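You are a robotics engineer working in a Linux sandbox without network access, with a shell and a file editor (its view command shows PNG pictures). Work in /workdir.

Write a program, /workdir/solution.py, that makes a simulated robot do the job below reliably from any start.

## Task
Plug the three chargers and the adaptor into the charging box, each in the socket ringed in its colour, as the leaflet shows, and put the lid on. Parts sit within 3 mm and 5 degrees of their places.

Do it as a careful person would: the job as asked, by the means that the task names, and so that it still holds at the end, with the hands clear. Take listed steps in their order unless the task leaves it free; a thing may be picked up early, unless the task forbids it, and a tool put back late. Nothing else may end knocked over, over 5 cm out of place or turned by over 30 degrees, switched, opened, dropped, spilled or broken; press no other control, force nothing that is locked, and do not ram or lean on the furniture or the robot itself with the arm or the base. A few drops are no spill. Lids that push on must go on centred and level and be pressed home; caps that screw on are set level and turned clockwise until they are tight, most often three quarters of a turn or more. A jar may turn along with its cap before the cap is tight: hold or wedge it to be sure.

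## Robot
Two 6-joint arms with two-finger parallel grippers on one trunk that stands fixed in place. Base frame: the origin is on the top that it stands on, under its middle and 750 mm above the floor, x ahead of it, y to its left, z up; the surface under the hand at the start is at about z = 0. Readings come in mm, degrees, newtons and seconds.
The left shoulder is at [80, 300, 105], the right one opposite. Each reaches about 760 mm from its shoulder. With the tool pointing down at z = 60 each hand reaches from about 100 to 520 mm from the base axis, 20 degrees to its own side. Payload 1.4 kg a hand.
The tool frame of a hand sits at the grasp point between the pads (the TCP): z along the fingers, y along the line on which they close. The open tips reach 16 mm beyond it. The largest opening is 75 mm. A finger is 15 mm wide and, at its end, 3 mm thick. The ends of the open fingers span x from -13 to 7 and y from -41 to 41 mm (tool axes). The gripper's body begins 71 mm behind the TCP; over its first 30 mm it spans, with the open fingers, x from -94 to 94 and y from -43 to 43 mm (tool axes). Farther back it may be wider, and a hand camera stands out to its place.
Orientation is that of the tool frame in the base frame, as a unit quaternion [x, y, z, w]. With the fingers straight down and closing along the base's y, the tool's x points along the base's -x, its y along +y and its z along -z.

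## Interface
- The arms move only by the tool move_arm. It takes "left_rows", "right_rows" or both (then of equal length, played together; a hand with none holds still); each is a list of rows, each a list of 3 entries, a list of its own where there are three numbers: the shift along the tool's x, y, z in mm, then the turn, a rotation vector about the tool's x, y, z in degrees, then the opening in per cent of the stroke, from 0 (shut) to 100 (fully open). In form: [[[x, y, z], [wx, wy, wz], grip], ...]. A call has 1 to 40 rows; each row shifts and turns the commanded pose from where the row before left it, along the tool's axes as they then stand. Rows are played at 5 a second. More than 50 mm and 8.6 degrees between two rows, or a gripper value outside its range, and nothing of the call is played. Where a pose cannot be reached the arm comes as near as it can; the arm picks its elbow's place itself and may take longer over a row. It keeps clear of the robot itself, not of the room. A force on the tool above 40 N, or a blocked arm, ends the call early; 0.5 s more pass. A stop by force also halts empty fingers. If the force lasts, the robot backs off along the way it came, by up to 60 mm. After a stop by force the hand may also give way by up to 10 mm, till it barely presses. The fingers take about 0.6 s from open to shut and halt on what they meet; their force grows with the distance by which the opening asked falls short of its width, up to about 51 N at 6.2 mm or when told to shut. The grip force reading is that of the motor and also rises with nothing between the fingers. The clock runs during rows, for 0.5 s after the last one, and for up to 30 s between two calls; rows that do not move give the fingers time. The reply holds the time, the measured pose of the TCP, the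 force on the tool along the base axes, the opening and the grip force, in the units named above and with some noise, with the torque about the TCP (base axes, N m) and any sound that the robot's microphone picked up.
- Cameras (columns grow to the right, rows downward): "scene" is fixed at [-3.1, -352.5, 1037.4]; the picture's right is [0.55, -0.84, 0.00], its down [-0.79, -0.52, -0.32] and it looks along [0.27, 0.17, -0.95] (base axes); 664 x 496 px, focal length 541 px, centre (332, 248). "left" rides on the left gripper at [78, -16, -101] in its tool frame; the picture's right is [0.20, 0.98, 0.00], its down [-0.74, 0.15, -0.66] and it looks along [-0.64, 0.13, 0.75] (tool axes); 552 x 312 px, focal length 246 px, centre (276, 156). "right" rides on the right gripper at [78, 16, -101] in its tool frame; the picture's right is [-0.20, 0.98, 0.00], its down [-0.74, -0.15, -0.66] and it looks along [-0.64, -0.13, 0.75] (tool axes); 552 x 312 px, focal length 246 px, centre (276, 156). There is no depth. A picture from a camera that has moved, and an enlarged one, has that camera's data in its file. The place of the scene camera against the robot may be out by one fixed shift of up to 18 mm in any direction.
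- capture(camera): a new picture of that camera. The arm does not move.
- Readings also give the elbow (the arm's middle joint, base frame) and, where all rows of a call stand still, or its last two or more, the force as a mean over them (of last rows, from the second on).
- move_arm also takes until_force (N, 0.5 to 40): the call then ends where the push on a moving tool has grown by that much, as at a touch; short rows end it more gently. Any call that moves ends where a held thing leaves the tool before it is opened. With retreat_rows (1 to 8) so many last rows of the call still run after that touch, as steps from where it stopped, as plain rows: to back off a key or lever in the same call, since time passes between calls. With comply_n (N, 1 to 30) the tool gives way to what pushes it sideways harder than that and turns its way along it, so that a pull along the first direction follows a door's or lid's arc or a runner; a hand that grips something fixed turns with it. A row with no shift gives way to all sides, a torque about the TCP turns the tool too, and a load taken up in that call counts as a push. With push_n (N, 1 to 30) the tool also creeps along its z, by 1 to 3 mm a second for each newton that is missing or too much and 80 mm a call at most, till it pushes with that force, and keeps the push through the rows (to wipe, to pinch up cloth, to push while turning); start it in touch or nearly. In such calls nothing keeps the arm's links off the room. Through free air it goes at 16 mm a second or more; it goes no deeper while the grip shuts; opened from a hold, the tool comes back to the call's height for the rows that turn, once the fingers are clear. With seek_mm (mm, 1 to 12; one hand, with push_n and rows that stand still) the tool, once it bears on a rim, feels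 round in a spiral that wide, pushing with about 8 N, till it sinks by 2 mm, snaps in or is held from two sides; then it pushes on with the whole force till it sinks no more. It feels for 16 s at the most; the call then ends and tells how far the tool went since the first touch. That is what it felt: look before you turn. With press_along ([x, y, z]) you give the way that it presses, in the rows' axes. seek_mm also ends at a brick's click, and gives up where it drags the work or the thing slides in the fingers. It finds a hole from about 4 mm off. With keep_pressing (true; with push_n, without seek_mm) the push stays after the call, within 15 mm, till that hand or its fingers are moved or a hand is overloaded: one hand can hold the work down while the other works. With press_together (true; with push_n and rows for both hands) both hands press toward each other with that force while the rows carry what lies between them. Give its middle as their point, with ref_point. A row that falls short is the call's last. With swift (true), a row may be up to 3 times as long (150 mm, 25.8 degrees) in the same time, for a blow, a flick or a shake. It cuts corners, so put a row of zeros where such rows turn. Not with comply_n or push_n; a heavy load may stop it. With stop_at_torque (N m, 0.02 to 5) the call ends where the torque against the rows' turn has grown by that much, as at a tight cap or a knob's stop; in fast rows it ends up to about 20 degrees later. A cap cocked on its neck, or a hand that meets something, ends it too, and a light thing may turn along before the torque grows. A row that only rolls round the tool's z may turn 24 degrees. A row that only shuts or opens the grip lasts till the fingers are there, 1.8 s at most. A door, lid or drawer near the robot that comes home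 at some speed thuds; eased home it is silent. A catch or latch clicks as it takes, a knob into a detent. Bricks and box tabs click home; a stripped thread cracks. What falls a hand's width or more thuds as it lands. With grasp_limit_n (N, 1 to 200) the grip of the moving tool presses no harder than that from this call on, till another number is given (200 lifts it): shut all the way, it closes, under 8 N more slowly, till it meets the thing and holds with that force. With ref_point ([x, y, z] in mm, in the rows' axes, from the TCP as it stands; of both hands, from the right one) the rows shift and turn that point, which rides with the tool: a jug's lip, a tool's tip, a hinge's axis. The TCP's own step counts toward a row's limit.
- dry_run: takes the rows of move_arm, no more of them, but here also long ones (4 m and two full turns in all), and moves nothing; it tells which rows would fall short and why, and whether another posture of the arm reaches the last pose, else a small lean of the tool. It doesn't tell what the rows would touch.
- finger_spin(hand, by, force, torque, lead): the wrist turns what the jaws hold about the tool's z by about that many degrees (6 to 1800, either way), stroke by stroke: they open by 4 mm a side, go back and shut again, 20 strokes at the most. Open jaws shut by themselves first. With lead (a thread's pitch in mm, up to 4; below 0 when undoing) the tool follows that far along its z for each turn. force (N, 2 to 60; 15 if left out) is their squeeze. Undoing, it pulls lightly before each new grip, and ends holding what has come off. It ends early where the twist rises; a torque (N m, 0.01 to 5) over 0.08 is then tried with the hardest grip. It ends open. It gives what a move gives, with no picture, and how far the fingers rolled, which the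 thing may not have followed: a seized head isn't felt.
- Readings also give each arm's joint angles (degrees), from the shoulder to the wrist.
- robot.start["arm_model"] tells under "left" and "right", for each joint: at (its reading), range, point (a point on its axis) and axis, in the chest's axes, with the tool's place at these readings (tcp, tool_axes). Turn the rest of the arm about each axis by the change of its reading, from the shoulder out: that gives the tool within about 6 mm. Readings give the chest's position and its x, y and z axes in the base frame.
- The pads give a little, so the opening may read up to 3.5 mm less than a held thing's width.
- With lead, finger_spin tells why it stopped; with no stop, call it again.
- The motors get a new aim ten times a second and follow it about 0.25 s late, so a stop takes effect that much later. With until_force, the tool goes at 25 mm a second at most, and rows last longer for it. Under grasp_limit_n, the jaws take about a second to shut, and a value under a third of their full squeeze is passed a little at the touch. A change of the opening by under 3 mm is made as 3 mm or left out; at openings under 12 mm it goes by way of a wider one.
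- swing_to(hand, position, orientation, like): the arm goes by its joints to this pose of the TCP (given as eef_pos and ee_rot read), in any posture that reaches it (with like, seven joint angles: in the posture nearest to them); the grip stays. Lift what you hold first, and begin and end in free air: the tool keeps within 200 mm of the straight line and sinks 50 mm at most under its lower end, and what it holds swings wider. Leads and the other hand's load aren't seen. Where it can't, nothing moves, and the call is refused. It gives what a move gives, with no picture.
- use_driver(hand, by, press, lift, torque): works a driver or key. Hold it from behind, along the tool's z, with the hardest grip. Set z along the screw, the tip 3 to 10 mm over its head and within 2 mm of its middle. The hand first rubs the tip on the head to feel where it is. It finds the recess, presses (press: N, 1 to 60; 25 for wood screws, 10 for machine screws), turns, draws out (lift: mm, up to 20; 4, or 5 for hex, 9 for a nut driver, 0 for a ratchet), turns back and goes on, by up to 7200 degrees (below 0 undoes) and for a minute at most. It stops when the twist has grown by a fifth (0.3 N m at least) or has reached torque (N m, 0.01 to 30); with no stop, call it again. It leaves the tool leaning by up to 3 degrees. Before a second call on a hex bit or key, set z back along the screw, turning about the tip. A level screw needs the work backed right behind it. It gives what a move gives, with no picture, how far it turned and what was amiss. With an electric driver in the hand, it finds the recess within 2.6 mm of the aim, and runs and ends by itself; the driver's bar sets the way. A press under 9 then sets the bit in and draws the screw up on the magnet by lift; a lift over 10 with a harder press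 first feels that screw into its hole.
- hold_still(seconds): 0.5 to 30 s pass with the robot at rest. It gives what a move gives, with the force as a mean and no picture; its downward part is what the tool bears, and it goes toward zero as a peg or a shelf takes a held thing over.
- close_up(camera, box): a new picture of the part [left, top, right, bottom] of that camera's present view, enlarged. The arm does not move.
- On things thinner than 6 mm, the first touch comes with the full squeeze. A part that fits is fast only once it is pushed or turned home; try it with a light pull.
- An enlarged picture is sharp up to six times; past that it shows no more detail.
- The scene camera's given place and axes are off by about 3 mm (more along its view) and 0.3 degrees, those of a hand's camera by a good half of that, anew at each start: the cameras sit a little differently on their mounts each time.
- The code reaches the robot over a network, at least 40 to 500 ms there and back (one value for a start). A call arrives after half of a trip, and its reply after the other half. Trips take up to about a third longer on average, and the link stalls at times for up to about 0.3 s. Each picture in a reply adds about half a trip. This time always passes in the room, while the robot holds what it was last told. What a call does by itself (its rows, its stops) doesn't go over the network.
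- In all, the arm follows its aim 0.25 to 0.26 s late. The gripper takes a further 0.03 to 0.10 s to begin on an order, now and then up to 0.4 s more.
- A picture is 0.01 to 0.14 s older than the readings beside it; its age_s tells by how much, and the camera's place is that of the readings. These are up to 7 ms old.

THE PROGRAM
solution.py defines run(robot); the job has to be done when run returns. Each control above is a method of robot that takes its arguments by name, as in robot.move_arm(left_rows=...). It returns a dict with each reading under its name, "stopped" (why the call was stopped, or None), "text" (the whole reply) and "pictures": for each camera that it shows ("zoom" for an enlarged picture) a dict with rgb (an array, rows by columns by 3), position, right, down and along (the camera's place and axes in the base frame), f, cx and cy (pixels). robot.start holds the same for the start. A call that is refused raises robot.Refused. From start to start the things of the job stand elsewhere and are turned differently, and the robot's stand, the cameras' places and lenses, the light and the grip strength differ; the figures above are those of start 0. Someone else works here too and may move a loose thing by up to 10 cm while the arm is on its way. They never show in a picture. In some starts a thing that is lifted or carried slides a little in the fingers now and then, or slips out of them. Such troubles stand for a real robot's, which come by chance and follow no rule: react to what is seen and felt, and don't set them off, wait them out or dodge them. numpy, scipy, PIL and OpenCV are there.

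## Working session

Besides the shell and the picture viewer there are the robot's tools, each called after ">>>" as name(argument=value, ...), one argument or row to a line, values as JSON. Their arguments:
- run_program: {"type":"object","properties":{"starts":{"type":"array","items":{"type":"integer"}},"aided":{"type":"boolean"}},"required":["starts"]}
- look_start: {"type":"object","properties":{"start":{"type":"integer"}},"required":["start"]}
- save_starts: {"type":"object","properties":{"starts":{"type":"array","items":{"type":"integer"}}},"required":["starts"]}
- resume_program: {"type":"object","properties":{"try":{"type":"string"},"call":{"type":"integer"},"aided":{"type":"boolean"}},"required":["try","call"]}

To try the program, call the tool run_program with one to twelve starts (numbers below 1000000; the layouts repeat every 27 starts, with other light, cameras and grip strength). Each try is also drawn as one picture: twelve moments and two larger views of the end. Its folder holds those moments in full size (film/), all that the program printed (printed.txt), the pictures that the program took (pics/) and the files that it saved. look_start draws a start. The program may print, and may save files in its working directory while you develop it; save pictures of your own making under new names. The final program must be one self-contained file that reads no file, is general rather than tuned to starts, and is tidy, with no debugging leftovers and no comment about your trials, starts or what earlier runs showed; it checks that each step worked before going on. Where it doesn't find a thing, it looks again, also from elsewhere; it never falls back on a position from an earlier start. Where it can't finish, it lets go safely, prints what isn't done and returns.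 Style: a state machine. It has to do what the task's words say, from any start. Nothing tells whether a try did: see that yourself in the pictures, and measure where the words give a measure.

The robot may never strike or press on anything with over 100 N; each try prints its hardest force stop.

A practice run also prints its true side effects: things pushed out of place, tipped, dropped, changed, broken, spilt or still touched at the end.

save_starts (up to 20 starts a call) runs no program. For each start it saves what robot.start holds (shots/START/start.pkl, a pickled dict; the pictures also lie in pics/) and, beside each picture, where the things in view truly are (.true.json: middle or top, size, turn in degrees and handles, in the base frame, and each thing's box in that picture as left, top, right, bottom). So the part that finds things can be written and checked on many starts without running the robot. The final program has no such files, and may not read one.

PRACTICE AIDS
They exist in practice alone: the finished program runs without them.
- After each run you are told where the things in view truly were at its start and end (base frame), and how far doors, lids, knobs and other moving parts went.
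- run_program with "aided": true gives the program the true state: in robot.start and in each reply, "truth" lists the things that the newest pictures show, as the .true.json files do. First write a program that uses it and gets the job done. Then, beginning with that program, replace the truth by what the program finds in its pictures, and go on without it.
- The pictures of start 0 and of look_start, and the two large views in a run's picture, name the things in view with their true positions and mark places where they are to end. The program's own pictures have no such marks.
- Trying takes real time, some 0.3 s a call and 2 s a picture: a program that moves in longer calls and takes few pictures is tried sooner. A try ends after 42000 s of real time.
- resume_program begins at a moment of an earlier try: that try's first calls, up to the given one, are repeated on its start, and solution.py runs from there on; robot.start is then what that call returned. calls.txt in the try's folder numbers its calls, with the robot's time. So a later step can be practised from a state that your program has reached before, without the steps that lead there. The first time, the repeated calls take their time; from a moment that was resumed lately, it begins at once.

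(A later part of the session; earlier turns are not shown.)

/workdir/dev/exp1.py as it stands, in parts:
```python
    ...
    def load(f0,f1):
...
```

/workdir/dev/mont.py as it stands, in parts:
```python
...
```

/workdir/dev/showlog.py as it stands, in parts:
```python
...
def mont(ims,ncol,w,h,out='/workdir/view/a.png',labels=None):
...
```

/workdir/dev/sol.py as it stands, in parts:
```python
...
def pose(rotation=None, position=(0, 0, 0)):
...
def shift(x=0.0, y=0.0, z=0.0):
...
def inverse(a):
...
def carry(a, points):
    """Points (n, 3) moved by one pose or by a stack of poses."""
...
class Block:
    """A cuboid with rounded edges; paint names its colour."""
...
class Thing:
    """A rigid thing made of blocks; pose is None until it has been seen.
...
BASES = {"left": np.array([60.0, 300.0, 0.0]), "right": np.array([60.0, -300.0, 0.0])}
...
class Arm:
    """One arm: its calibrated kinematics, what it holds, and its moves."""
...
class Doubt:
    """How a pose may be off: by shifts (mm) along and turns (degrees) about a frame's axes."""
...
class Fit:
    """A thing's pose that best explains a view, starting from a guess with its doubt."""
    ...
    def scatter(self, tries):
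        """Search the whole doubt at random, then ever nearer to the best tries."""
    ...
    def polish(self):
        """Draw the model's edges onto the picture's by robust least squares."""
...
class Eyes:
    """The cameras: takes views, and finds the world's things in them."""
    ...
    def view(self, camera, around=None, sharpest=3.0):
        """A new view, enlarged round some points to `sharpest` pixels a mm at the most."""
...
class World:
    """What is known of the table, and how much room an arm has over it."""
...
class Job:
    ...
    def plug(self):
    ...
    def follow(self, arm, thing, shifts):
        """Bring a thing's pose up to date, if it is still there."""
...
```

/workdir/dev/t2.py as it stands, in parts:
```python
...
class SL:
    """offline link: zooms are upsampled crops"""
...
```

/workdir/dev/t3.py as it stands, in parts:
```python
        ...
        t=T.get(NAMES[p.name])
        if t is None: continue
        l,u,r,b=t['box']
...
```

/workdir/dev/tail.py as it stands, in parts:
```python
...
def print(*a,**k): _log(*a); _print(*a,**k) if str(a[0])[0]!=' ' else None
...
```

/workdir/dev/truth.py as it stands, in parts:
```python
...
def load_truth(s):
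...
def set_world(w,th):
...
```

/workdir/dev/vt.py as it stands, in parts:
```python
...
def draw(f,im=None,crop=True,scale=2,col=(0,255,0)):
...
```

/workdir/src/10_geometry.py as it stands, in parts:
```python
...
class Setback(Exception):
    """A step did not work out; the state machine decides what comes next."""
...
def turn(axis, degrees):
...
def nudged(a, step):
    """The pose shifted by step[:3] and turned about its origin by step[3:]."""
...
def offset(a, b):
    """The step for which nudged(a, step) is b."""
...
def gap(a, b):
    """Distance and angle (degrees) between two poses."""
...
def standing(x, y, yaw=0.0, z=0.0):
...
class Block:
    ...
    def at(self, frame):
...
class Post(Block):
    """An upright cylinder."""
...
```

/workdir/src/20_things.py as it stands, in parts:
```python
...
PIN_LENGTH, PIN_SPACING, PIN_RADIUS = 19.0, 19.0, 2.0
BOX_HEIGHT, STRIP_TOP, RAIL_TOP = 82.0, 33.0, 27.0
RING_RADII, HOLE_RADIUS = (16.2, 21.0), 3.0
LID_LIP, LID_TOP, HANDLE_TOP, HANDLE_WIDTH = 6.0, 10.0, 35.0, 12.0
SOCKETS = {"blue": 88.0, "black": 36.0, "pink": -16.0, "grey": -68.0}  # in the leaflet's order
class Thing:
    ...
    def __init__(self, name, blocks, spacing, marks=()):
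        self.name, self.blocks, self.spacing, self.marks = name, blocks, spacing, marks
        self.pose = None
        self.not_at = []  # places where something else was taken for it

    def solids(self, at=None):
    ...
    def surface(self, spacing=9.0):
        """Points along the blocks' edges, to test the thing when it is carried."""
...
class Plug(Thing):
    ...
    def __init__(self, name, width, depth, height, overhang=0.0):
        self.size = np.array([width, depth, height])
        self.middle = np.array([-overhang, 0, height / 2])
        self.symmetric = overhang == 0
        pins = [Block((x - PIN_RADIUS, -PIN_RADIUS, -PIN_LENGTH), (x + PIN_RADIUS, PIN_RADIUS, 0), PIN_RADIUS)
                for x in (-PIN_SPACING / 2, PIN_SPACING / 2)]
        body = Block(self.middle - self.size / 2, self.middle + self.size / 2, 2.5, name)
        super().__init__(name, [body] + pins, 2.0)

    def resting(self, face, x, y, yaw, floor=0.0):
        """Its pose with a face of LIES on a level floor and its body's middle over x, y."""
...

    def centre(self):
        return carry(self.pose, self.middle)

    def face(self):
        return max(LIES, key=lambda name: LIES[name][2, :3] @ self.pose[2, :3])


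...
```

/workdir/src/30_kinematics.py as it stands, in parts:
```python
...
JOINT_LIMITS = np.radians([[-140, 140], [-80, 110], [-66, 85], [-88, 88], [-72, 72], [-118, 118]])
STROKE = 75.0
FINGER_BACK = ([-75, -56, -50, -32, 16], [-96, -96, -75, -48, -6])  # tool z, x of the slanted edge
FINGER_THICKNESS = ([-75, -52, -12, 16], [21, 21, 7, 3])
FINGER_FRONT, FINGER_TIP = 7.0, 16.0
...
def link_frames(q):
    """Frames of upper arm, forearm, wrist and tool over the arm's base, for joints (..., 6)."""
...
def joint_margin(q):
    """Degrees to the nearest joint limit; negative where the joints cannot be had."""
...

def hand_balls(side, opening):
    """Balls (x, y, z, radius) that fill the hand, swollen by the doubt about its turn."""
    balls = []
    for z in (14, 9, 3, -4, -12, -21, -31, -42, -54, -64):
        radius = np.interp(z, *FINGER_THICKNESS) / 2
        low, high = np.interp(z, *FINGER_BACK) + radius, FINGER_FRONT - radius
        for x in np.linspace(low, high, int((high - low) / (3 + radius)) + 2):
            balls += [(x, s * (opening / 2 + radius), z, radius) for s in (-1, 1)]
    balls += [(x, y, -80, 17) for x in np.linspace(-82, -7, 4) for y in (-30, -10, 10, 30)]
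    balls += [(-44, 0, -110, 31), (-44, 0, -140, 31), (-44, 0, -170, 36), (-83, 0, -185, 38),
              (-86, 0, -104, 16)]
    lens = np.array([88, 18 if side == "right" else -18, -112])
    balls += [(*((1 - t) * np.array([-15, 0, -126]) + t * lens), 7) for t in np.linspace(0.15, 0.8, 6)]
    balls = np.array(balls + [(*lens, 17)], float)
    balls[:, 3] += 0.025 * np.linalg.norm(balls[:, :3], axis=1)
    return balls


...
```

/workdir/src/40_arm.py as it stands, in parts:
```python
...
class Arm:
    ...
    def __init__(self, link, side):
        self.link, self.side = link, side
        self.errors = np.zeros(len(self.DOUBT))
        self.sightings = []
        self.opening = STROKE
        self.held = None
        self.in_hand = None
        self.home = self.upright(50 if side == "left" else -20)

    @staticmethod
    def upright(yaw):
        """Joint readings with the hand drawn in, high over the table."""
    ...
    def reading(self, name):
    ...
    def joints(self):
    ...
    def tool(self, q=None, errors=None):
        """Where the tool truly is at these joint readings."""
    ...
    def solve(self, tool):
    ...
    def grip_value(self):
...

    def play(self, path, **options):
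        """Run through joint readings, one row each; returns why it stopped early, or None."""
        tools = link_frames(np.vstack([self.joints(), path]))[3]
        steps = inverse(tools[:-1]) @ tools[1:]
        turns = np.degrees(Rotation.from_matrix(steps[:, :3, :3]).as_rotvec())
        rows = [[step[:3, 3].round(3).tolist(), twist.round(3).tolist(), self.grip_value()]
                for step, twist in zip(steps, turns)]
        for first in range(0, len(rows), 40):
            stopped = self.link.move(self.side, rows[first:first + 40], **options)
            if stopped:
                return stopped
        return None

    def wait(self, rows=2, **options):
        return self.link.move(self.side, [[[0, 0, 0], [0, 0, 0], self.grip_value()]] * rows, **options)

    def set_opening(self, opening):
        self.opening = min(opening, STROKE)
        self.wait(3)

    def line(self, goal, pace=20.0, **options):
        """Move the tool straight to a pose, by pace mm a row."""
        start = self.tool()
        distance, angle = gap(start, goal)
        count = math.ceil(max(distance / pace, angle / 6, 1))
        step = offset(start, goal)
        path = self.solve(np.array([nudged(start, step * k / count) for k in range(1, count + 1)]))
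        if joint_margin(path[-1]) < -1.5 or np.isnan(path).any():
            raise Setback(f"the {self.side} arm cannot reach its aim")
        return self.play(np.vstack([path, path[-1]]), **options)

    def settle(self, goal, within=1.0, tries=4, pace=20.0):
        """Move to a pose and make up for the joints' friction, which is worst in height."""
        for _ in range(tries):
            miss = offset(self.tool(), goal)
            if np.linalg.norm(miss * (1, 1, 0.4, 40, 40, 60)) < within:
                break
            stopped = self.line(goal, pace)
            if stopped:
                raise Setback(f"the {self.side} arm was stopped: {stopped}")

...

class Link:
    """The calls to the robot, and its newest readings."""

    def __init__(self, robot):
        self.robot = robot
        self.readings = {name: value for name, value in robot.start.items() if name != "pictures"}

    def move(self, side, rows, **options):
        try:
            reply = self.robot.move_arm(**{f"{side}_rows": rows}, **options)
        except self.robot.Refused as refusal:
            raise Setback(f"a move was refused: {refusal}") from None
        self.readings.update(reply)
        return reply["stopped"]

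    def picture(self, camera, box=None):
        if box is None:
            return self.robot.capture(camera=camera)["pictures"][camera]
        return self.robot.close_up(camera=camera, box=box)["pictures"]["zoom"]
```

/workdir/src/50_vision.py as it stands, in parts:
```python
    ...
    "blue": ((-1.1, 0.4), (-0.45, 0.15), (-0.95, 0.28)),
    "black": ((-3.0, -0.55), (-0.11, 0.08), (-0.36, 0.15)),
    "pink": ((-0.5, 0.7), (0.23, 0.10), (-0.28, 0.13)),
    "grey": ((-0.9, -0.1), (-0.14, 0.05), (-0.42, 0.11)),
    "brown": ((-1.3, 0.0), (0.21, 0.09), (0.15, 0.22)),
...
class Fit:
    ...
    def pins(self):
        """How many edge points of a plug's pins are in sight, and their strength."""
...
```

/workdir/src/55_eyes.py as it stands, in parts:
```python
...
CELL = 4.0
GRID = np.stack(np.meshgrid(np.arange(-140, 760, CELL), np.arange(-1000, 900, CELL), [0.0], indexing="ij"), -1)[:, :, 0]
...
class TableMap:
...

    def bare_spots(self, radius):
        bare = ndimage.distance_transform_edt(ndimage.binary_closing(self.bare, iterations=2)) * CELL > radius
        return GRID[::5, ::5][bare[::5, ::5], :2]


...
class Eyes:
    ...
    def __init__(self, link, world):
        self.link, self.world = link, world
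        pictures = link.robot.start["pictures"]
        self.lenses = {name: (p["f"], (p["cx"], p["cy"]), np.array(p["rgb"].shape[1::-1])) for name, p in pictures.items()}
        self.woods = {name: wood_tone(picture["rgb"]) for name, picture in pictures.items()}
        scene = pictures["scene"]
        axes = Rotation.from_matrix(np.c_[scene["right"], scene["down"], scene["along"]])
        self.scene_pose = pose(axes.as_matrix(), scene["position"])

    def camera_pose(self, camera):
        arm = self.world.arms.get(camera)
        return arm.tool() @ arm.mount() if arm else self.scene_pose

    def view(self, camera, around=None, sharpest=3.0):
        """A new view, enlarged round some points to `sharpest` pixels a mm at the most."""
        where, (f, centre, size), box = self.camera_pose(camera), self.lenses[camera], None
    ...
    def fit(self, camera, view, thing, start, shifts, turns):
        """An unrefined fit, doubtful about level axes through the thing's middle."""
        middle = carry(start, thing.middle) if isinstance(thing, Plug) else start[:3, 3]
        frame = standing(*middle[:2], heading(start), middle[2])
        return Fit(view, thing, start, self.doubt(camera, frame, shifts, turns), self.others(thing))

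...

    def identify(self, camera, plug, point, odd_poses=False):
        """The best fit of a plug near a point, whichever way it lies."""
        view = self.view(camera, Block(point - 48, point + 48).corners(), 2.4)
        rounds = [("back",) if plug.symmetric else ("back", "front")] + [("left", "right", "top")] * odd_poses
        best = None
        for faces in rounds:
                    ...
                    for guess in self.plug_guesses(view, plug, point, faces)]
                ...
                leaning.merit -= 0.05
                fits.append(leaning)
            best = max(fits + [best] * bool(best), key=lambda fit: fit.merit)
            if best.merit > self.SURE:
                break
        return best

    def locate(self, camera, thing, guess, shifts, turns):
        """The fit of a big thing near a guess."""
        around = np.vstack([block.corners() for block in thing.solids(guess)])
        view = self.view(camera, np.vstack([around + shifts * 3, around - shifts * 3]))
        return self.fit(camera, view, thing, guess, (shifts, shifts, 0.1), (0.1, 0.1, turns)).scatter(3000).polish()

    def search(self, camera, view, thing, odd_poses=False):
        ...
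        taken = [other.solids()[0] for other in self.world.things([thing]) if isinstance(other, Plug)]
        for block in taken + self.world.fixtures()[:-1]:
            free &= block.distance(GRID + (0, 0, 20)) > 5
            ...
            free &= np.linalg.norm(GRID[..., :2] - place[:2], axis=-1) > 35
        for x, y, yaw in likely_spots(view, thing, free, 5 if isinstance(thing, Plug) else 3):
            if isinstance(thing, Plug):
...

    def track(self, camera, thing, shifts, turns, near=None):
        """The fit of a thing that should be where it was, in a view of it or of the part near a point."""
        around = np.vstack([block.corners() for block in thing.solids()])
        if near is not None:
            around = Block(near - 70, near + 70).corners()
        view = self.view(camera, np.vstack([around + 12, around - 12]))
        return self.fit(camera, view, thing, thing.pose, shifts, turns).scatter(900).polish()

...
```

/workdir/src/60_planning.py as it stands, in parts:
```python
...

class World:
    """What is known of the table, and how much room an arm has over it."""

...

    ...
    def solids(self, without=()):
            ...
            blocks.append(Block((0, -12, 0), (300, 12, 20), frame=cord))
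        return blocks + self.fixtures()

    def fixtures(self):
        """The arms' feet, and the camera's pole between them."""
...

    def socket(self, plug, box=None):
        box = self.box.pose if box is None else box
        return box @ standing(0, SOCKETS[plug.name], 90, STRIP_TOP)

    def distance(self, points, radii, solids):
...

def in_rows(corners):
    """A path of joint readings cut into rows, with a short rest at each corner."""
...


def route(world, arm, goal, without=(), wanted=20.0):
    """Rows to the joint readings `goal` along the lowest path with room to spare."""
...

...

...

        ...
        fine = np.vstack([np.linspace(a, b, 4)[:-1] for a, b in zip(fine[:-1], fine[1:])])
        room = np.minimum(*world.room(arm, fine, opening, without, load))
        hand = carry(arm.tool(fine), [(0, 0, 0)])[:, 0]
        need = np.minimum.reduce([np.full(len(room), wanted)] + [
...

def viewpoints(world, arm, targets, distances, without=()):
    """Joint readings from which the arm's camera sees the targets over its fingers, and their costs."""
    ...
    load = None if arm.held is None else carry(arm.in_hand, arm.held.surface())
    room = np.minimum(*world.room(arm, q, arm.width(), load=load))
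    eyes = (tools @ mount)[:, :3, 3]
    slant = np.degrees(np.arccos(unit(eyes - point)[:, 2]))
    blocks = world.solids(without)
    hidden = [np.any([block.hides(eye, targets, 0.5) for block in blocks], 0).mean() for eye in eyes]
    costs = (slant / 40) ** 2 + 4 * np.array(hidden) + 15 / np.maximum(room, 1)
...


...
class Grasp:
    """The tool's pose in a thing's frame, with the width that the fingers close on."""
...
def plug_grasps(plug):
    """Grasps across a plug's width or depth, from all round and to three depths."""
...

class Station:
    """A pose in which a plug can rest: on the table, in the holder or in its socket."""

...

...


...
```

```bash
cd /workdir/dev && sed -i "s/if t is None: continue/if t is None or 'box' not in t: continue/" t3.py && python3 t3.py
```

```text
blue 34 light [-0.57 -0.39 -0.14  0.14  0.19] red [-0.49 -0.44 -0.39 -0.28 -0.25] yel [-1.02 -0.97 -0.89 -0.73 -0.65]
[]
black 39 light [-1.1  -0.99 -0.57 -0.2  -0.07] red [-0.13 -0.13 -0.12 -0.11 -0.06] yel [-0.4  -0.39 -0.37 -0.36 -0.26]
[[ 1.   -0.25 -0.11 -0.36  0.44]
 [10.   -0.07 -0.12 -0.36  0.15]
 [11.   -0.23 -0.11 -0.36  0.48]
 [12.   -0.18 -0.12 -0.36  0.42]
 [14.   -0.18 -0.11 -0.35  0.46]
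 [17.   -0.2  -0.13 -0.4   0.32]
 [18.   -0.22 -0.1  -0.36  0.38]
 [20.   -0.31 -0.12 -0.38  0.52]
 [23.   -0.22 -0.12 -0.38  0.35]
 [24.   -0.19 -0.11 -0.37  0.42]
 [39.   -0.26 -0.11 -0.37  0.47]]
pink 36 light [0.08 0.18 0.3  0.42 0.46] red [0.06 0.1  0.2  0.24 0.25] yel [-0.39 -0.33 -0.3  -0.29 -0.27]
[[ 2.    0.25  0.06 -0.39  0.6 ]
 [12.    0.39  0.06 -0.32  0.59]
 [27.    0.35  0.07 -0.35  0.59]]
grey 39 light [-0.37 -0.26 -0.15 -0.05  0.15] red [-0.15 -0.14 -0.13 -0.13 -0.12] yel [-0.47 -0.45 -0.42 -0.4  -0.39]
[[21.    0.15 -0.12 -0.39  0.51]]
```

```bash
cd /workdir/dev && cat > t4.py <<'EOF'
from t2 import *
def make_stand():
    return Thing("stand",[Block((x-36,y-100,0),(x+36,y+100,4),0.5) for x,y,_ in BASES.values()],3.0)
ims=[];res=[]
for s in map(int,sys.argv[1:]):
    st=pickle.load(open(f'/workdir/shots/{s}/start.pkl','rb')); link=SL(st); w=World({a:Arm(link,a) for a in BASES}); eyes=Eyes(link,w)
    tw=World({}); set_world(tw,load_truth(s)); v=eyes.view('scene')
    stand=make_stand()
    f=Fit(v,stand,np.eye(4),Doubt(shift(60),(10,10,10),0.3)).scatter(3000).polish()
    b=Fit(v,tw.box,tw.box.pose,Doubt(tw.box.pose,(10,10,10),0.3)).scatter(3000).polish()
    e=(inverse(f.pose)@b.pose)[:3,3]; eye=carry(inverse(f.pose),v.eye); e=eye+(e-eye)*eye[2]/(eye[2]-e[2])
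    print(s,f'{f.merit:.2f} {b.merit:.2f}',f.pose[:3,3],'box raw',b.pose[:3,3]-tw.box.pose[:3,3],'corrected',e-tw.box.pose[:3,3],'cam',v.eye.round())
    ims.append(draw(f))
mont(ims[:4],2,700,420)
EOF
python3 t4.py $(seq 0 19)
```

```text
0 0.24 0.69 [-0.67 -8.8  -4.9 ] box raw [-0.86 -8.82 -2.3 ] corrected [0.9  1.22 0.  ] cam [  -3. -352. 1037.]
1 0.25 0.70 [11.54  5.43  5.32] box raw [11.63  5.45  7.89] corrected [0.6  0.43 0.  ] cam [  80.   58. 1026.]
2 0.12 0.51 [  4.1  -13.01  -5.24] box raw [ 1.21 -8.96  0.85] corrected [ 1.4  -2.39  0.  ] cam [-397.  400.  847.]
3 0.21 0.66 [  9.7  -14.34   4.89] box raw [ 10.89 -13.32   1.81] corrected [0.56 0.12 0.  ] cam [  79.  -88. 1010.]
4 0.23 0.75 [7.6  0.14 7.36] box raw [ 7.27 -0.11  9.16] corrected [ 0.5  -0.05  0.  ] cam [-158.   34.  994.]
5 0.24 0.62 [1.7  8.99 4.48] box raw [1.57 8.97 5.98] corrected [-0.06  1.06  0.  ] cam [ -19. -124.  976.]
6 0.25 0.63 [ 6.43 12.56  3.44] box raw [ 6.06 13.24  5.64] corrected [0.31 1.34 0.  ] cam [ -78. -130.  990.]
7 0.22 0.56 [ 8.03  7.95 -1.73] box raw [7.13 9.66 0.26] corrected [-0.36  1.52  0.  ] cam [  51. -113. 1010.]
8 0.24 0.72 [  9.69 -10.74  -0.22] box raw [  9.27 -10.94   2.31] corrected [0.38 0.12 0.  ] cam [-103. -202. 1396.]
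9 0.12 0.28 [-9.23 -0.35  0.75] box raw [-9.95 -2.28  2.28] corrected [-0.12 -3.85  0.  ] cam [-481.  673. 1005.]
10 0.25 0.68 [-5.89  5.69  1.74] box raw [-5.52  5.31  1.42] corrected [-0.33  1.49  0.  ] cam [  71.  -73. 1067.]
11 0.25 0.65 [14.36  9.98  1.6 ] box raw [13.05  9.6   5.59] corrected [0.03 0.31 0.  ] cam [ -91. -181. 1398.]
12 0.24 0.56 [ 6.09 -6.66  1.67] box raw [ 5.95 -6.33  3.3 ] corrected [0.34 0.06 0.  ] cam [  35.  -38. 1061.]
13 0.08 0.40 [5.43 0.78 1.71] box raw [ 6.17 -1.53  4.28] corrected [ 0.67 -5.64  0.  ] cam [-275.  516.  724.]
14 0.21 0.52 [17.77 -2.82 -1.95] box raw [17.7  -3.06  2.12] corrected [0.98 0.29 0.  ] cam [-147. -617. 1410.]
15 0.26 0.74 [-7.45 -9.99 -2.23] box raw [ -7.51 -10.89   1.15] corrected [ 1.04 -0.18  0.  ] cam [-108.   12.  979.]
16 0.17 0.41 [  5.85   2.83 -11.98] box raw [ 6.03  5.96 -1.91] corrected [ 1.56 -0.72  0.  ] cam [ -40.   36. 1136.]
17 0.22 0.65 [ 4.42 14.15 -1.67] box raw [ 5.   13.68 -1.86] corrected [-0.11  1.22  0.  ] cam [  12.  -93. 1020.]
18 0.27 0.44 [ 0.67  3.05 -7.96] box raw [-0.35  3.19 -1.37] corrected [ 0.66 -0.02  0.  ] cam [-199. -351. 1504.]
19 0.28 0.62 [-9.07 -4.07 -1.09] box raw [-9.15 -3.57  1.09] corrected [0.41 0.38 0.  ] cam [  -4. -198. 1067.]
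```

View /workdir/view/m.png

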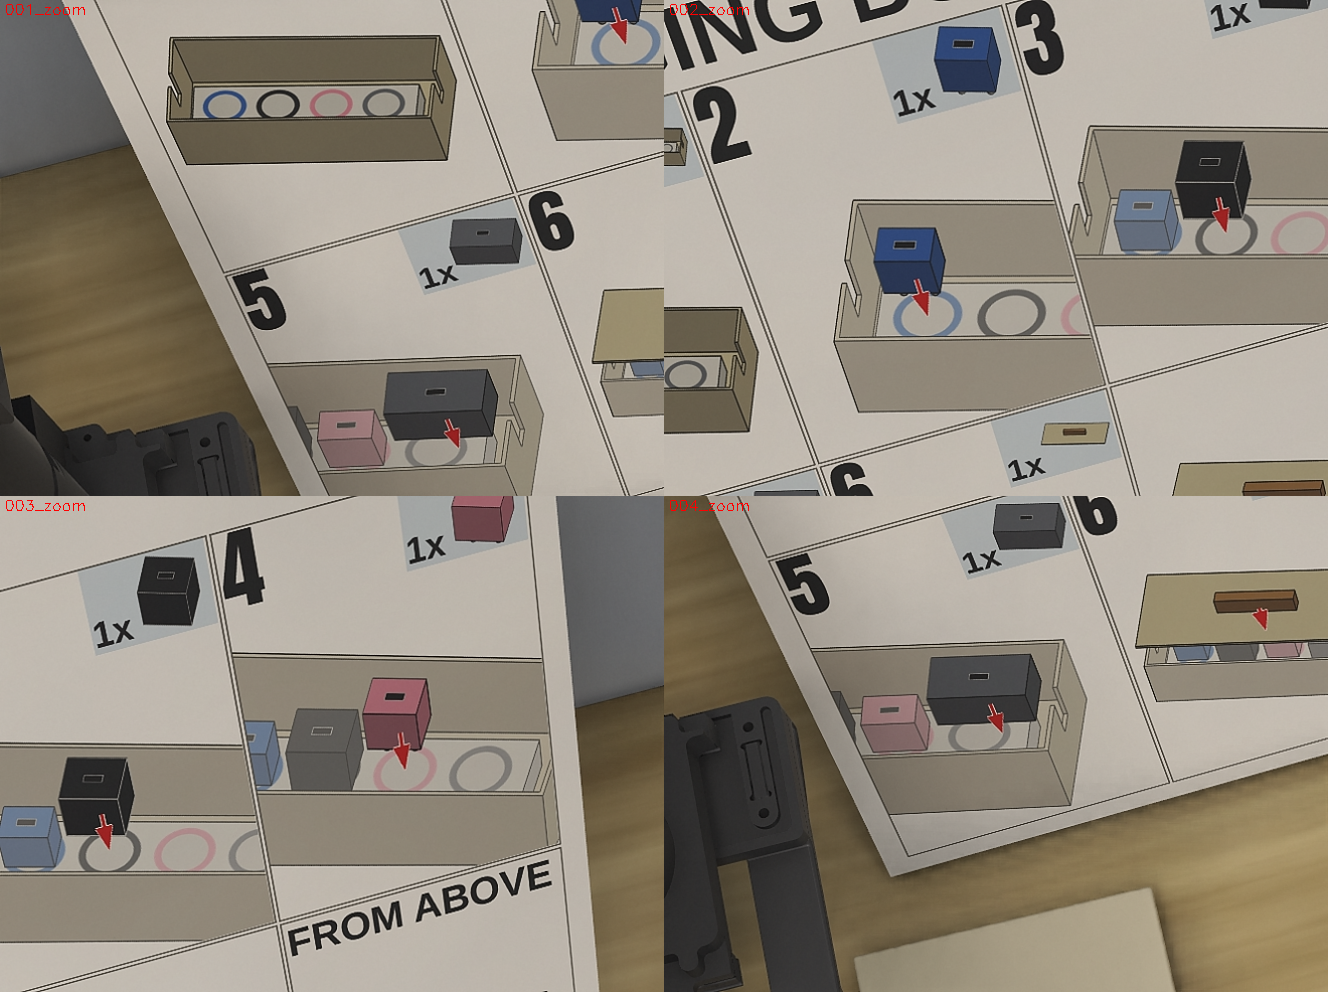

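```bash
cd /workdir && cat dev/showlog.py | head -20; python3 dev/mont.py view/m.png 2 1 runs/009_start2/pics/0*scene.png shots/9/pics/000_scene.png shots/13/pics/000_scene.png; ls runs/009_start2/pics/*scene.png; for s in $(seq 20 39); do python3 -c "
import json;print($s,json.load(open('shots/$s/pics/000_scene.json'))['position'],end=' ')"; done
```

```text
import sys,pickle,cv2,numpy as np
def mont(ims,ncol,w,h,out='/workdir/view/a.png',labels=None):
    cells=[]
    for k,i in enumerate(ims):
        s=min(w/i.shape[1],h/i.shape[0]); i=cv2.resize(np.ascontiguousarray(i),None,fx=s,fy=s,interpolation=cv2.INTER_AREA)
        c=np.zeros((h,w,3),np.uint8); c[:i.shape[0],:i.shape[1]]=i[:h,:w,::-1]
        if labels: cv2.putText(c,str(labels[k]),(3,12),0,.42,(0,0,255),1)
        cells.append(c)
    while len(cells)%ncol: cells.append(cells[0]*0)
    cv2.imwrite(out,np.vstack([np.hstack(cells[i:i+ncol]) for i in range(0,len(cells),ncol)]))
runs/009_start2/pics/000_scene.png
runs/009_start2/pics/004_scene.png
runs/009_start2/pics/019_scene.png
20 [-77.2, 66.3, 1007.4] 21 [-15.5, -116.7, 1122.6] 22 [-85.2, -242.6, 1185.7] 23 [68.9, -50.1, 1015.0] 24 [-159.7, 345.8, 1390.4] 25 [34.6, 46.7, 1026.0] 26 [-272.1, -398.4, 1405.6] 27 [-205.0, -353.7, 1356.2] 28 [-61.2, 95.8, 989.4] 29 [-120.3, 99.3, 1133.3] 30 [54.2, -94.7, 1005.4] 31 [-148.5, 42.0, 998.6] 32 [65.4, -95.8, 1006.0] 33 [16.3, -137.3, 1011.4] 34 [-41.4, -25.6, 1001.7] 35 [-103.4, -159.5, 1398.0] 36 [-780.4, 1030.8, 1025.9] 37 [-171.4, 45.3, 1005.8] 38 [-285.0, -206.7, 1336.5] 39 [43.3, 19.9, 1065.8] 
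```

View /workdir/view/m.png

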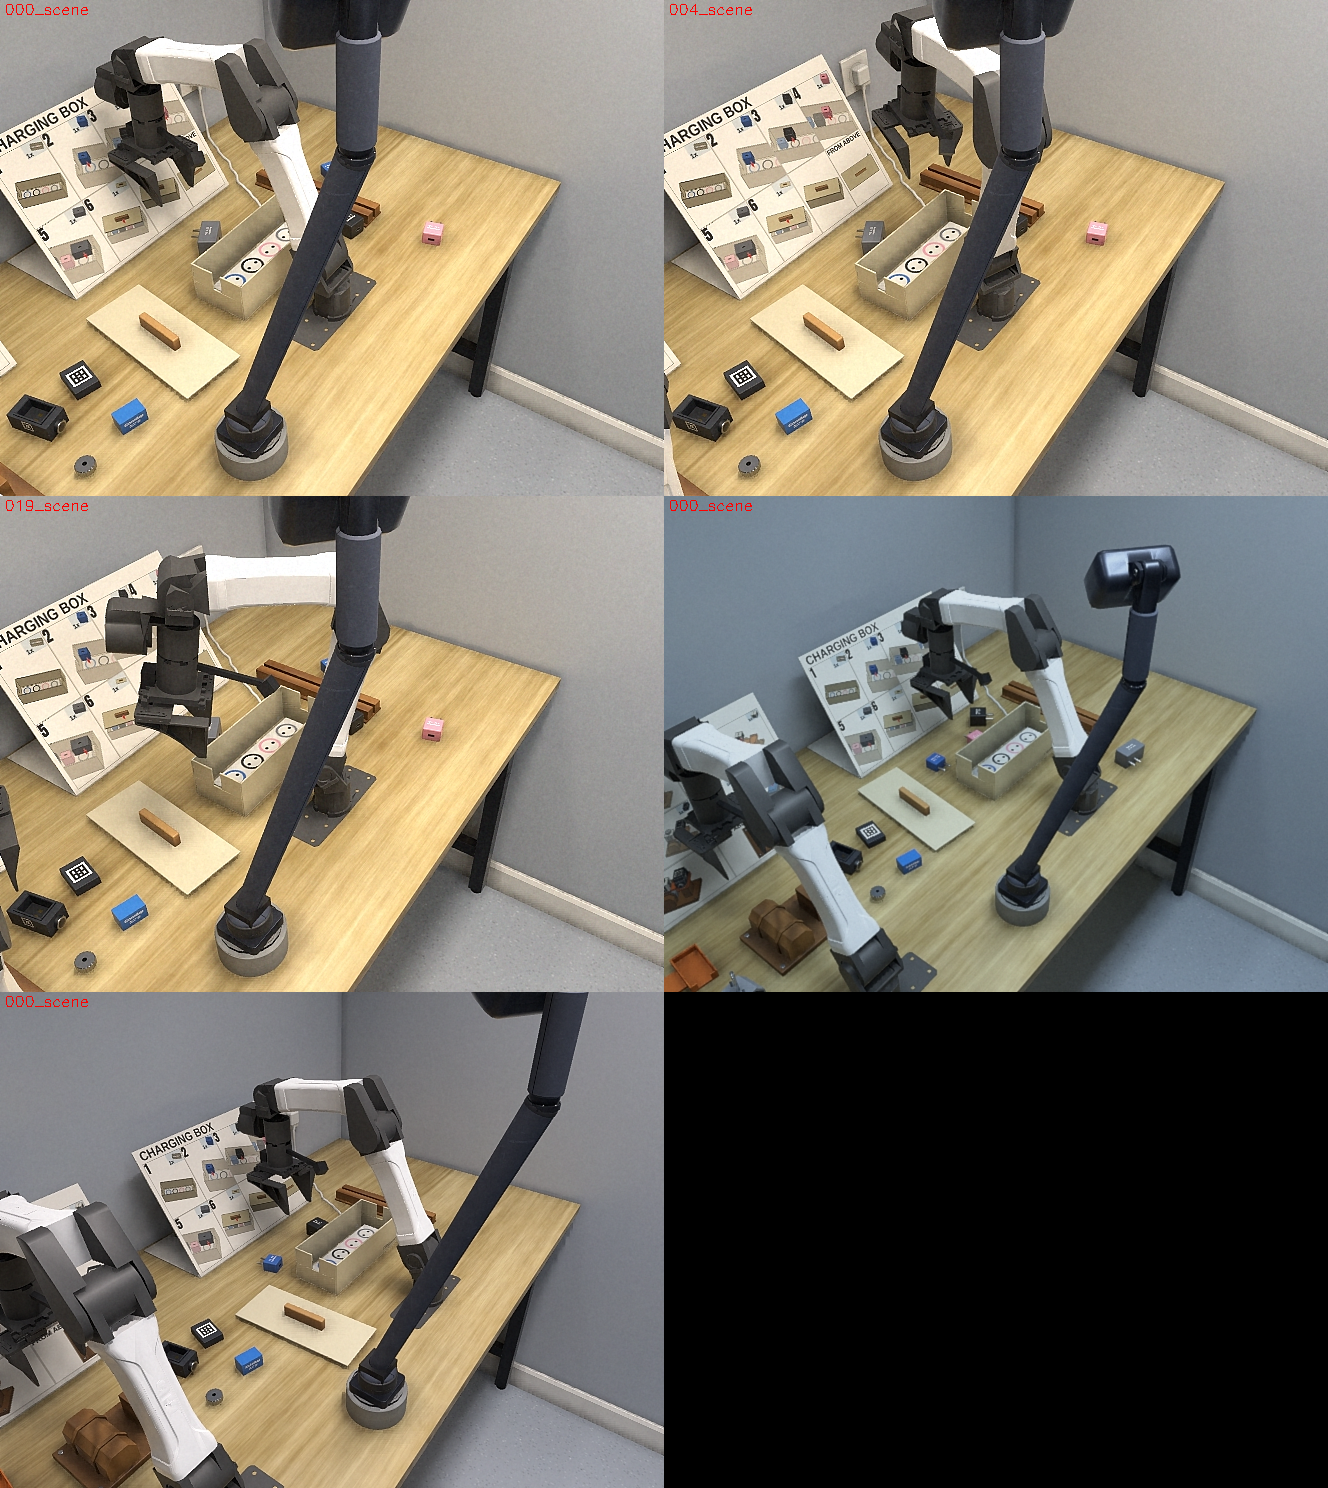

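```bash
cd /workdir && python3 - <<'EOF'
import re
def sub(f,a,b,n=1):
    s=open(f).read(); assert a in s,(f,a); open(f,'w').write(s.replace(a,b,n))
f='src/20_things.py'
sub(f,"82.0, 33.0, 27.0","82.0, 34.5, 27.0")
sub(f,'''        self.pose = None
        self.not_at = []  # places where something else was taken for it
''','''        self.pose, self.middle = None, np.zeros(3)
        self.not_at = []  # places where something else was taken for it

    def centre(self):
        return carry(self.pose, self.middle)

    def corners(self, at=None):
        return np.vstack([block.corners() for block in self.solids(at)])
''')
sub(f,'''        self.size = np.array([width, depth, height])
        self.middle = np.array([-overhang, 0, height / 2])
        self.symmetric = overhang == 0
''','''        size, middle = np.array([width, depth, height]), np.array([-overhang, 0, height / 2])
''')
sub(f,'''        body = Block(self.middle - self.size / 2, self.middle + self.size / 2, 2.5, name)
        super().__init__(name, [body] + pins, 2.0)
''','''        super().__init__(name, [Block(middle - size / 2, middle + size / 2, 2.5, name)] + pins, 2.0)
        self.size, self.middle, self.symmetric = size, middle, overhang == 0
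''')
sub(f,'''    def centre(self):
        return carry(self.pose, self.middle)

    def face(self)''','''    def face(self)''')
s=open(f).read().rstrip('\n')+'''


def make_feet():
    """The plates that the arms stand on."""
    return Thing("feet", [Block((x - 36, y - 100, 0), (x + 36, y + 100, 4), 0.5) for x, y, _ in BASES.values()], 3.0)


'''
open(f,'w').write(s)

f='src/30_kinematics.py'
sub(f,"STROKE = 75.0\n","STIFFNESS = np.array([80, 80, 80, 10, 10, 10]) * 1e3  # of the joints, N mm a radian\nSTROKE = 75.0\n")
sub(f,'''def hand_balls(''','''def push_lead(q, point):
    """How far joints (..., 6) must be led for each newton that a point of the tool bears straight down.

    The joints are springs of unlike stiffness: a command that merely lies deeper would tip the tool.
    """
    nearby = np.asarray(q)[..., None, :] + 1e-4 * np.vstack([np.zeros(6), np.eye(6)])
    heights = link_frames(nearby)[3][..., 2, :] @ np.r_[point, 1]
    return (heights[..., :1] - heights[..., 1:]) / 1e-4 / STIFFNESS


def in_rows(corners):
    """A path of joint readings cut into rows, with a short rest at each corner."""
    rows = []
    for a, b in zip(corners[:-1], corners[1:]):
        tools = link_frames(np.linspace(a, b, 9))[3]
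        distance, angle = np.max([gap(s, t) for s, t in zip(tools[:-1], tools[1:])], 0) * 8
        count = math.ceil(max(distance / 35, angle / 7.5, 1e-6))
        rows += list(np.linspace(a, b, count + 1)[1:]) + [b] * (count > 1)
    return np.array(rows + [corners[-1]])


def hand_balls(''')
s=open(f).read().rstrip('\n')+'\n\n\n'; open(f,'w').write(s)

f='src/40_arm.py'
s=open(f).read()
a=s.index("    def play(self, path"); b=s.index("class Link:")
s=s[:a]+'''    def play(self, path, **options):
        """Command a path of joint readings, one row each; returns why it stopped early, or None."""
        tools = link_frames(np.vstack([self.aimed, path]))[3]
        steps = inverse(tools[:-1]) @ tools[1:]
        turns = np.degrees(Rotation.from_matrix(steps[:, :3, :3]).as_rotvec())
        rows = [[step[:3, 3].round(3).tolist(), twist.round(3).tolist(), self.grip_value()]
                for step, twist in zip(steps, turns)]
        for first in range(0, len(rows), 40):
            stopped = self.link.move(self.side, rows[first:first + 40], **options)
            self.aimed = self.joints() if stopped else path[:first + 40][-1]
            if stopped:
                return stopped
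        return None

    def go(self, path):
        """Move through free air along a path that begins where the arm is."""
        stopped = self.play(np.vstack([in_rows([self.aimed, self.joints()])[:-1], path]))
        self.aimed = self.joints()
        if stopped:
            raise Setback(f"the {self.side} arm was stopped on its way: {stopped}")

    def set_opening(self, opening):
        self.opening = min(opening, STROKE)
        self.play([self.aimed] * 3)

    def line(self, goal, pace=20.0, **options):
        """Move the command straight on by as much as the tool lacks of a pose, by pace mm a row."""
        distance, angle = gap(self.tool(), goal)
        count = math.ceil(max(distance / pace, angle / 6, 1))
        start, step = self.tool(self.aimed), offset(self.tool(), goal)
        path = self.solve(np.array([nudged(start, step * k / count) for k in range(1, count + 1)]))
        if joint_margin(path[-1]) < -4 or np.isnan(path).any():
            raise Setback(f"the {self.side} arm cannot reach its aim")
        return self.play(np.vstack([path, path[-1]]), **options)

    def settle(self, goal, within=1.0, tries=4, pace=20.0):
        """Move to a pose and make up for the joints' friction, which is worst in height."""
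        for _ in range(tries):
            miss = offset(self.tool(), goal)
            if np.linalg.norm(miss * (1, 1, 0.4, 40, 40, 60)) < within:
                break
            stopped = self.line(goal, pace)
            if stopped:
                raise Setback(f"the {self.side} arm was stopped: {stopped}")

    def steer(self, q, rows):
        """Move the command evenly to joint readings, whether or not the tool can follow."""
        rows = max(rows, len(in_rows([self.aimed, q])))
        return self.play(np.vstack([np.linspace(self.aimed, q, rows + 1)[1:], q, q]))

    def relax(self):
        """Take back what was commanded beyond where the tool has got to."""
        self.steer(self.joints(), 2)

    def push(self):
        """The force with which the tool bears down."""
        return float(self.reading("wrist_force")[2])


'''+s[b:]
s=s.replace('''        self.home = self.upright(50 if side == "left" else -20)
''','''        self.home = self.upright(50 if side == "left" else -20)
        self.aimed = self.joints()  # the command, as joint readings
''')
s=s.replace('''    def picture(self, camera, box=None):''','''    def heard(self, *sounds):
        """Whether the microphone picked up one of these sounds during the last move."""
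        lines = [line for line in self.readings["text"].splitlines() if line.startswith("heard")]
        return any(sound in line for line in lines for sound in sounds)

    def picture(self, camera, box=None):''')
open(f,'w').write(s.rstrip('\n')+'\n\n\n')

f='src/50_vision.py'
sub(f,'"black": ((-3.0, -0.55)','"black": ((-3.0, -0.2)')
sub(f,'"grey": ((-0.9, -0.1)','"grey": ((-0.9, 0.0)')
s=open(f).read().rstrip('\n')+'\n'; open(f,'w').write(s)

f='src/55_eyes.py'
sub(f,'''        self.scene_pose = pose(axes.as_matrix(), scene["position"])
''','''        self.scene_pose = pose(axes.as_matrix(), scene["position"])

    def register(self):
        """Correct the scene camera's place by where it sees the arms' feet."""
        fit = Fit(self.view("scene"), make_feet(), np.eye(4), Doubt(shift(60), 10, 0.3)).scatter(3000).polish()
        if fit.merit > 0.05:
            self.scene_pose = inverse(fit.pose) @ self.scene_pose
''')
sub(f,'''        middle = carry(start, thing.middle) if isinstance(thing, Plug) else start[:3, 3]
''','''        middle = carry(start, thing.middle)
''')
sub(f,'''                fits.append(leaning)
''','''                fits.append(leaning)
            for fit in fits:
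                fit.merit -= self.want_of_pins(fit)
''')
sub(f,'''    def identify(self''','''    def want_of_pins(self, fit):
        """The merit that a plug's fit loses where no pins are seen to tell it from a plain block."""
        count, strength = fit.pins()
        if count > 8:
            return 0.4 * max(0.0, 0.6 - strength)
        return 0.0 if fit.pose[2, 2] > 0.9 else 0.08

    def identify(self''')
sub(f,'''        around = np.vstack([block.corners() for block in thing.solids(guess)])
''','''        around = thing.corners(guess)
''')
sub(f,'''        around = np.vstack([block.corners() for block in thing.solids()])
        if near is not None:
            around = Block(near - 70, near + 70).corners()
''','''        around = thing.corners() if near is None else Block(near - 70, near + 70).corners()
''')
sub(f,"self.world.fixtures()[:-1]","FIXTURES[:-1]")
sub(f,"5 if isinstance(thing, Plug) else 3","6 if isinstance(thing, Plug) else 3")
s=open(f).read().rstrip('\n')+'\n\n\n'; open(f,'w').write(s)

f='src/60_planning.py'
s=open(f).read()
a=s.index("    def fixtures(self)"); b=s.index("    def socket(self")
s=s[:a]+s[b:]
s=s.replace("self.fixtures()","FIXTURES")
s=s.replace('''class World:''','''# The arms' feet and shoulders, and the camera's pole between them.
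FIXTURES = make_feet().blocks + [
    Post(shift(x, y, z), radius, height) for x, y, z, radius, height in (
        [(x, y, z, radius, 70) for x, y, _ in BASES.values() for z, radius in ((0, 37), (70, 50))]
        + [(0, 0, 0, 51, 55), (0, 0, 0, 35, 105)])] + [Block((-300, -24, 0), (20, 24, 900))]
CLUTTER = 35.0  # the height of things that are no part of the job


class World:''')
a=s.index("def in_rows(corners)"); b=s.index("def route(")
s=s[:a]+s[b:]
s=s.replace('''    def socket(self, plug, box=None):
        box = self.box.pose if box is None else box
        return box @ standing(0, SOCKETS[plug.name], 90, STRIP_TOP)
''','''    def seats(self, thing):
        """The poses in which a plug or the lid may end."""
        if thing is self.lid:
            return [self.box.pose @ standing(0, 0, yaw, BOX_HEIGHT - LID_LIP) for yaw in (90, -90)]
        yaws = (90, -90) if thing.symmetric else (90,)
        return [self.box.pose @ standing(0, SOCKETS[thing.name], yaw, STRIP_TOP) for yaw in yaws]

    def plugged_in(self, plug, seat):
        """From now on the plug is part of the box."""
        self.box.blocks.append(plug.blocks[0].at(seat))
        self.plugs.remove(plug)
''')
s=s.replace('''        room = np.minimum(*world.room(arm, fine, opening, without, load))
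''','''        room, height = world.room(arm, fine, opening, without, load)
        room = np.minimum(room, height - CLUTTER)
''')
s=s.replace("def viewpoints(world, arm, targets, distances, without=()):","def viewpoints(world, arm, targets, distances, clutter=CLUTTER):")
s=s.replace('''    room = np.minimum(*world.room(arm, q, arm.width(), load=load))
''','''    room, height = world.room(arm, q, arm.width(), load=load)
    room = np.minimum(room, height - clutter)
''')
s=s.replace("blocks = world.solids(without)\n    hidden","blocks = world.solids()\n    hidden")
s=s.replace("def route(world, arm, goal, without=(), wanted=20.0):","def route(world, arm, goal, wanted=20.0):").replace("world.room(arm, fine, opening, without, load)","world.room(arm, fine, opening, load=load)")
a=s.index("class Station:")
s=s[:a]+'''def lid_grasps():
    """Grasps across the middle of the lid's handle."""
    tip = shift(z=LID_TOP + 6)
    return [Grasp(tip @ turn("z", yaw) @ turn("y", 180 + tilt) @ shift(z=-FINGER_TIP), HANDLE_WIDTH)
            for yaw in (0, 180) for tilt in range(-36, 37, 4)]


class Station:
    """A pose in which a thing can rest: on the table, in the holder, in its socket or on the box's rim."""

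    TILTS = {"table": (-63, 52), "holder": (-63, 52), "socket": (-31, 3), "rim": (-37, 37)}  # > 0: camera up

    def __init__(self, kind, where, cost=0.0):
        self.kind, self.pose, self.cost = kind, where, cost
        self.final = kind in ("socket", "rim")


def grasp_costs(world, arm, thing, stations, grasps):
    """How awkward each grasp is at each station; infinite where it cannot be made."""
    frames = np.array([grasp.frame for grasp in grasps])
    costs = np.full((len(stations), len(grasps)), np.inf)
    widths = np.array([grasp.width for grasp in grasps])
    for kind in {station.kind for station in stations}:
        rows = np.array([i for i, station in enumerate(stations) if station.kind == kind])
        tools = np.array([stations[i].pose for i in rows])[:, None] @ frames
        tilt = np.degrees(np.arctan2(tools[..., 2, 0], -tools[..., 2, 2]))
        low, high = Station.TILTS[kind]
        i, j = np.nonzero((np.abs(tools[..., 2, 1]) < 0.45) & (tilt > low) & (tilt < high))
        if not len(i):
            continue
        tools, tilt = tools[i, j], tilt[i, j]
        q = arm.solve(tools)
        margin = np.minimum(joint_margin(q), joint_margin(arm.solve(shift(z=35) @ tools)))
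        if stations[rows[0]].final:
            pressed = joint_margin(q + 35 * push_lead(q, (0, 0, 20)))
            margin = np.minimum(margin, np.maximum(pressed + 3, 3.01))
        for width in np.unique(widths):
            k = np.flatnonzero((margin > 3) & (widths[j] == width))
            if not len(k):
                continue
            opening = min(STROKE, width + (5 if kind == "socket" else 9))
            room, height = world.room(arm, q[k], opening, without=[thing])
            cost = 1 + 3 / np.maximum(room, 0.1) + 2 / (margin[k] - 2) + 1 / np.maximum(height, 0.1)
            if kind == "socket":
                pins_abreast = np.abs(frames[j[k], 0, 1]) > 0.7
                cost += np.where(pins_abreast, ((tilt[k] + 14) / 14) ** 2, 1 + ((tilt[k] + 22) / 14) ** 2)
            else:
                cost += (tilt[k] / (25 if kind == "rim" else 70)) ** 2
            costs[rows[i[k]], j[k]] = np.where((room > 1.0) & (height > 1.5), cost, np.inf)
    return costs + [grasp.cost for grasp in grasps] + [[station.cost] for station in stations]


class Regrasps:
    """The cheapest chain of grasps and stations that brings a plug or the lid to its seat."""

    def __init__(self, world, thing, with_table):
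        self.world, self.thing, self.arms = world, thing, list(world.arms.values())
        if thing is world.lid:
            self.grasps = lid_grasps()
            self.stations = [Station("rim", seat) for seat in world.seats(thing)]
        else:
            self.grasps = plug_grasps(thing)
            self.stations = [Station("socket", seat) for seat in world.seats(thing)] + self.holder_stations()
        self.stations += self.table_stations() if with_table else []
        self.costs = np.hstack([grasp_costs(world, arm, thing, self.stations, self.grasps) for arm in self.arms])
        self.remaining = np.array([0 if station.final else np.inf for station in self.stations])
        for _ in range(4):
            self.onward = (self.costs + self.remaining[:, None]).min(0)
            self.remaining = np.minimum(self.remaining, (self.costs + self.onward).min(1))

    def room_for(self, where, without=()):
        points = carry(where, self.thing.surface())[None]
        return self.world.distance(points, np.zeros(points.shape[1]), self.world.solids([self.thing, *without]))[0]

    def holder_stations(self):
        holder, stations = self.world.holder, []
        if holder.pose is None:
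            return []
        for x, yaw in itertools.product(range(-105, 106, 15), (0, 180)):
            where = holder.pose @ standing(x, 0, yaw, RAIL_TOP) @ shift(-self.thing.middle[0])
            if self.room_for(where, [holder]) > 12:
                stations.append(Station("holder", where, abs(x) / 600))
        return stations

    def table_stations(self):
        """Free places on bare wood, near the way that the thing has to go."""
        world, thing = self.world, self.thing
        spots = world.table.bare_spots(60 if thing is world.lid else 40)
        flat = np.c_[spots, np.full(len(spots), 15.0)][:, None]
        spots = spots[world.distance(flat, np.array([45.0]), world.solids([thing])) > 12]
        toward = world.box if thing is world.lid or world.holder.pose is None else world.holder
        detour = sum(np.linalg.norm(spots - end.pose[:2, 3], axis=1) for end in (thing, toward))
        chosen = []
        for k in np.argsort(detour):
            if len(chosen) < 16 and all(np.linalg.norm(spots[k] - spots[c]) > 65 for c in chosen):
                chosen.append(k)
        if thing is world.lid:
            rests = [standing(0, 0, yaw) for yaw in range(0, 360, 30)]
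        else:
            faces = ("back", "front") if thing.face() in ("top", "bottom") else (thing.face(),)
            rests = [thing.resting(face, 0, 0, yaw) for face in faces for yaw in range(0, 360, 30)]
        stations = [Station("table", shift(*spots[k]) @ rest, 0.5 + detour[k] / 1000) for k in chosen for rest in rests]
        return [station for station in stations if thing is not world.lid
                or (self.room_for(station.pose) > 15 and world.table.is_bare(carry(station.pose, thing.surface())))]

    def first_grasp(self, shunned=()):
        """Cost, arm and grasp with which to take the thing from where it is."""
        here = [Station("table", self.thing.pose)]
        total = self.onward + np.hstack([
            grasp_costs(self.world, arm, self.thing, here, self.grasps)[0] for arm in self.arms])
        options = list(itertools.product(self.arms, self.grasps))
        for side, frame in shunned:
            total += [2.0 * (arm.side == side and gap(grasp.frame, frame)[1] < 10) for arm, grasp in options]
        best = int(total.argmin())
        return (total[best], *options[best])

    def next_station(self, arm, grasp, shunned=()):
        """Cost and station to which the arm best takes the thing that it holds with this grasp."""
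        total = grasp_costs(self.world, arm, self.thing, self.stations, [grasp])[:, 0] + self.remaining
        for where in shunned:
            total += [2.0 * (not s.final and gap(s.pose, where)[0] < 25) for s in self.stations]
        best = int(total.argmin())
        return total[best], self.stations[best]


'''
open(f,'w').write(s)
sub('src/55_eyes.py','''    def bare_spots(self''','''    def is_bare(self, points):
        rows, columns = ((points[:, :2] - GRID[0, 0, :2]) / CELL).round().astype(int).T
        return self.bare[rows.clip(0, len(GRID) - 1), columns.clip(0, GRID.shape[1] - 1)].mean() > 0.9

    def bare_spots(self''')
EOF
mv src/20_things.py src/35_things.py; tail -3 src/10_geometry.py; cat dev/fake.py dev/plantest.py
```

```text
        local = points - self.frame[:3, 3]
        over = np.stack([np.hypot(local[..., 0], local[..., 1]), np.abs(local[..., 2])], -1) - self.half[1:]
        return np.linalg.norm(np.maximum(over, 0), axis=-1) + np.minimum(over.max(-1), 0)
import sys,json,pickle,time; sys.path.insert(0,'/workdir/dev')
import sol; from sol import *
np.set_printoptions(precision=1,suppress=True,linewidth=170)
from truth import *
class FakeTable:
    def __init__(s): pass
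    def room(s,p,slope):
        far=np.where(p[...,1]>s.leaf[1]-210-40,s.leaf[0]-100,700)
        return np.minimum((far+slope*p[...,2]-p[...,0])*.92,p[...,1]-(s.box[1]-600))
    def bare_spots(s,r): return np.array([(x,y) for x in range(0,600,20) for y in range(int(s.box[1])-500,int(s.box[1])+300,20)],float)
sol.TableMap=FakeTable
class FL:
    def __init__(s,st): s.readings=dict(st)
def setq(arm,q):
    T=pose(None,BASES[arm.side])@link_frames(q)[3]; arm.link.readings[arm.side+'_eef_pos']=T[:3,3]; arm.link.readings[arm.side+'_ee_rot']=Rotation.from_matrix(T[:3,:3]).as_quat()
def tilt(T): return round(math.degrees(math.atan2(T[2,0],-T[2,2])))
def setup(s):
    st=pickle.load(open(f'/workdir/shots/{s}/start.pkl','rb')); link=FL(st); arms={a:Arm(link,a) for a in BASES}; w=World(arms)
    th=load_truth(s); set_world(w,th); w.table.box=th['charging box']['centre']; w.table.leaf=th.get('leaflet0',{'centre':[w.table.box[0]+320,w.table.box[1]+50]})['centre']
    for a,sg in (('left',1),('right',-1)): setq(arms[a],np.radians([35*sg,-30,30,80,0,0]))
    return w,arms
from fake import *
for s in map(int,sys.argv[1:]):
    w,arms=setup(s)
    out=f'{s} by{w.table.box[1]:.0f}:'; t0=time.time()
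    for p in w.plugs:
        if p.pose is None: continue
        out+=f' |{p.name[:3]}'
        for k in range(5):
            r=Regrasps(w,p,list(arms.values()),False); c,arm,g=r.first_grasp()
            if c>11: r=Regrasps(w,p,list(arms.values()),True); c,arm,g=r.first_grasp()
            if not np.isfinite(c): out+=' NONE'; p.pose=w.socket(p); break
            c2,stn=r.next_station(arm,g)
            out+=(f'({c:.0f})' if k==0 else '')+f" {arm.side[0].upper()}{'W' if g.width==p.size[0] else 'T'}{tilt(p.pose@g.frame)}>{stn.kind[0]}{tilt(stn.pose@g.frame)}"; p.pose=stn.pose
            if stn.kind=='socket': break
    print(out,f'{time.time()-t0:.0f}s',flush=True)
```

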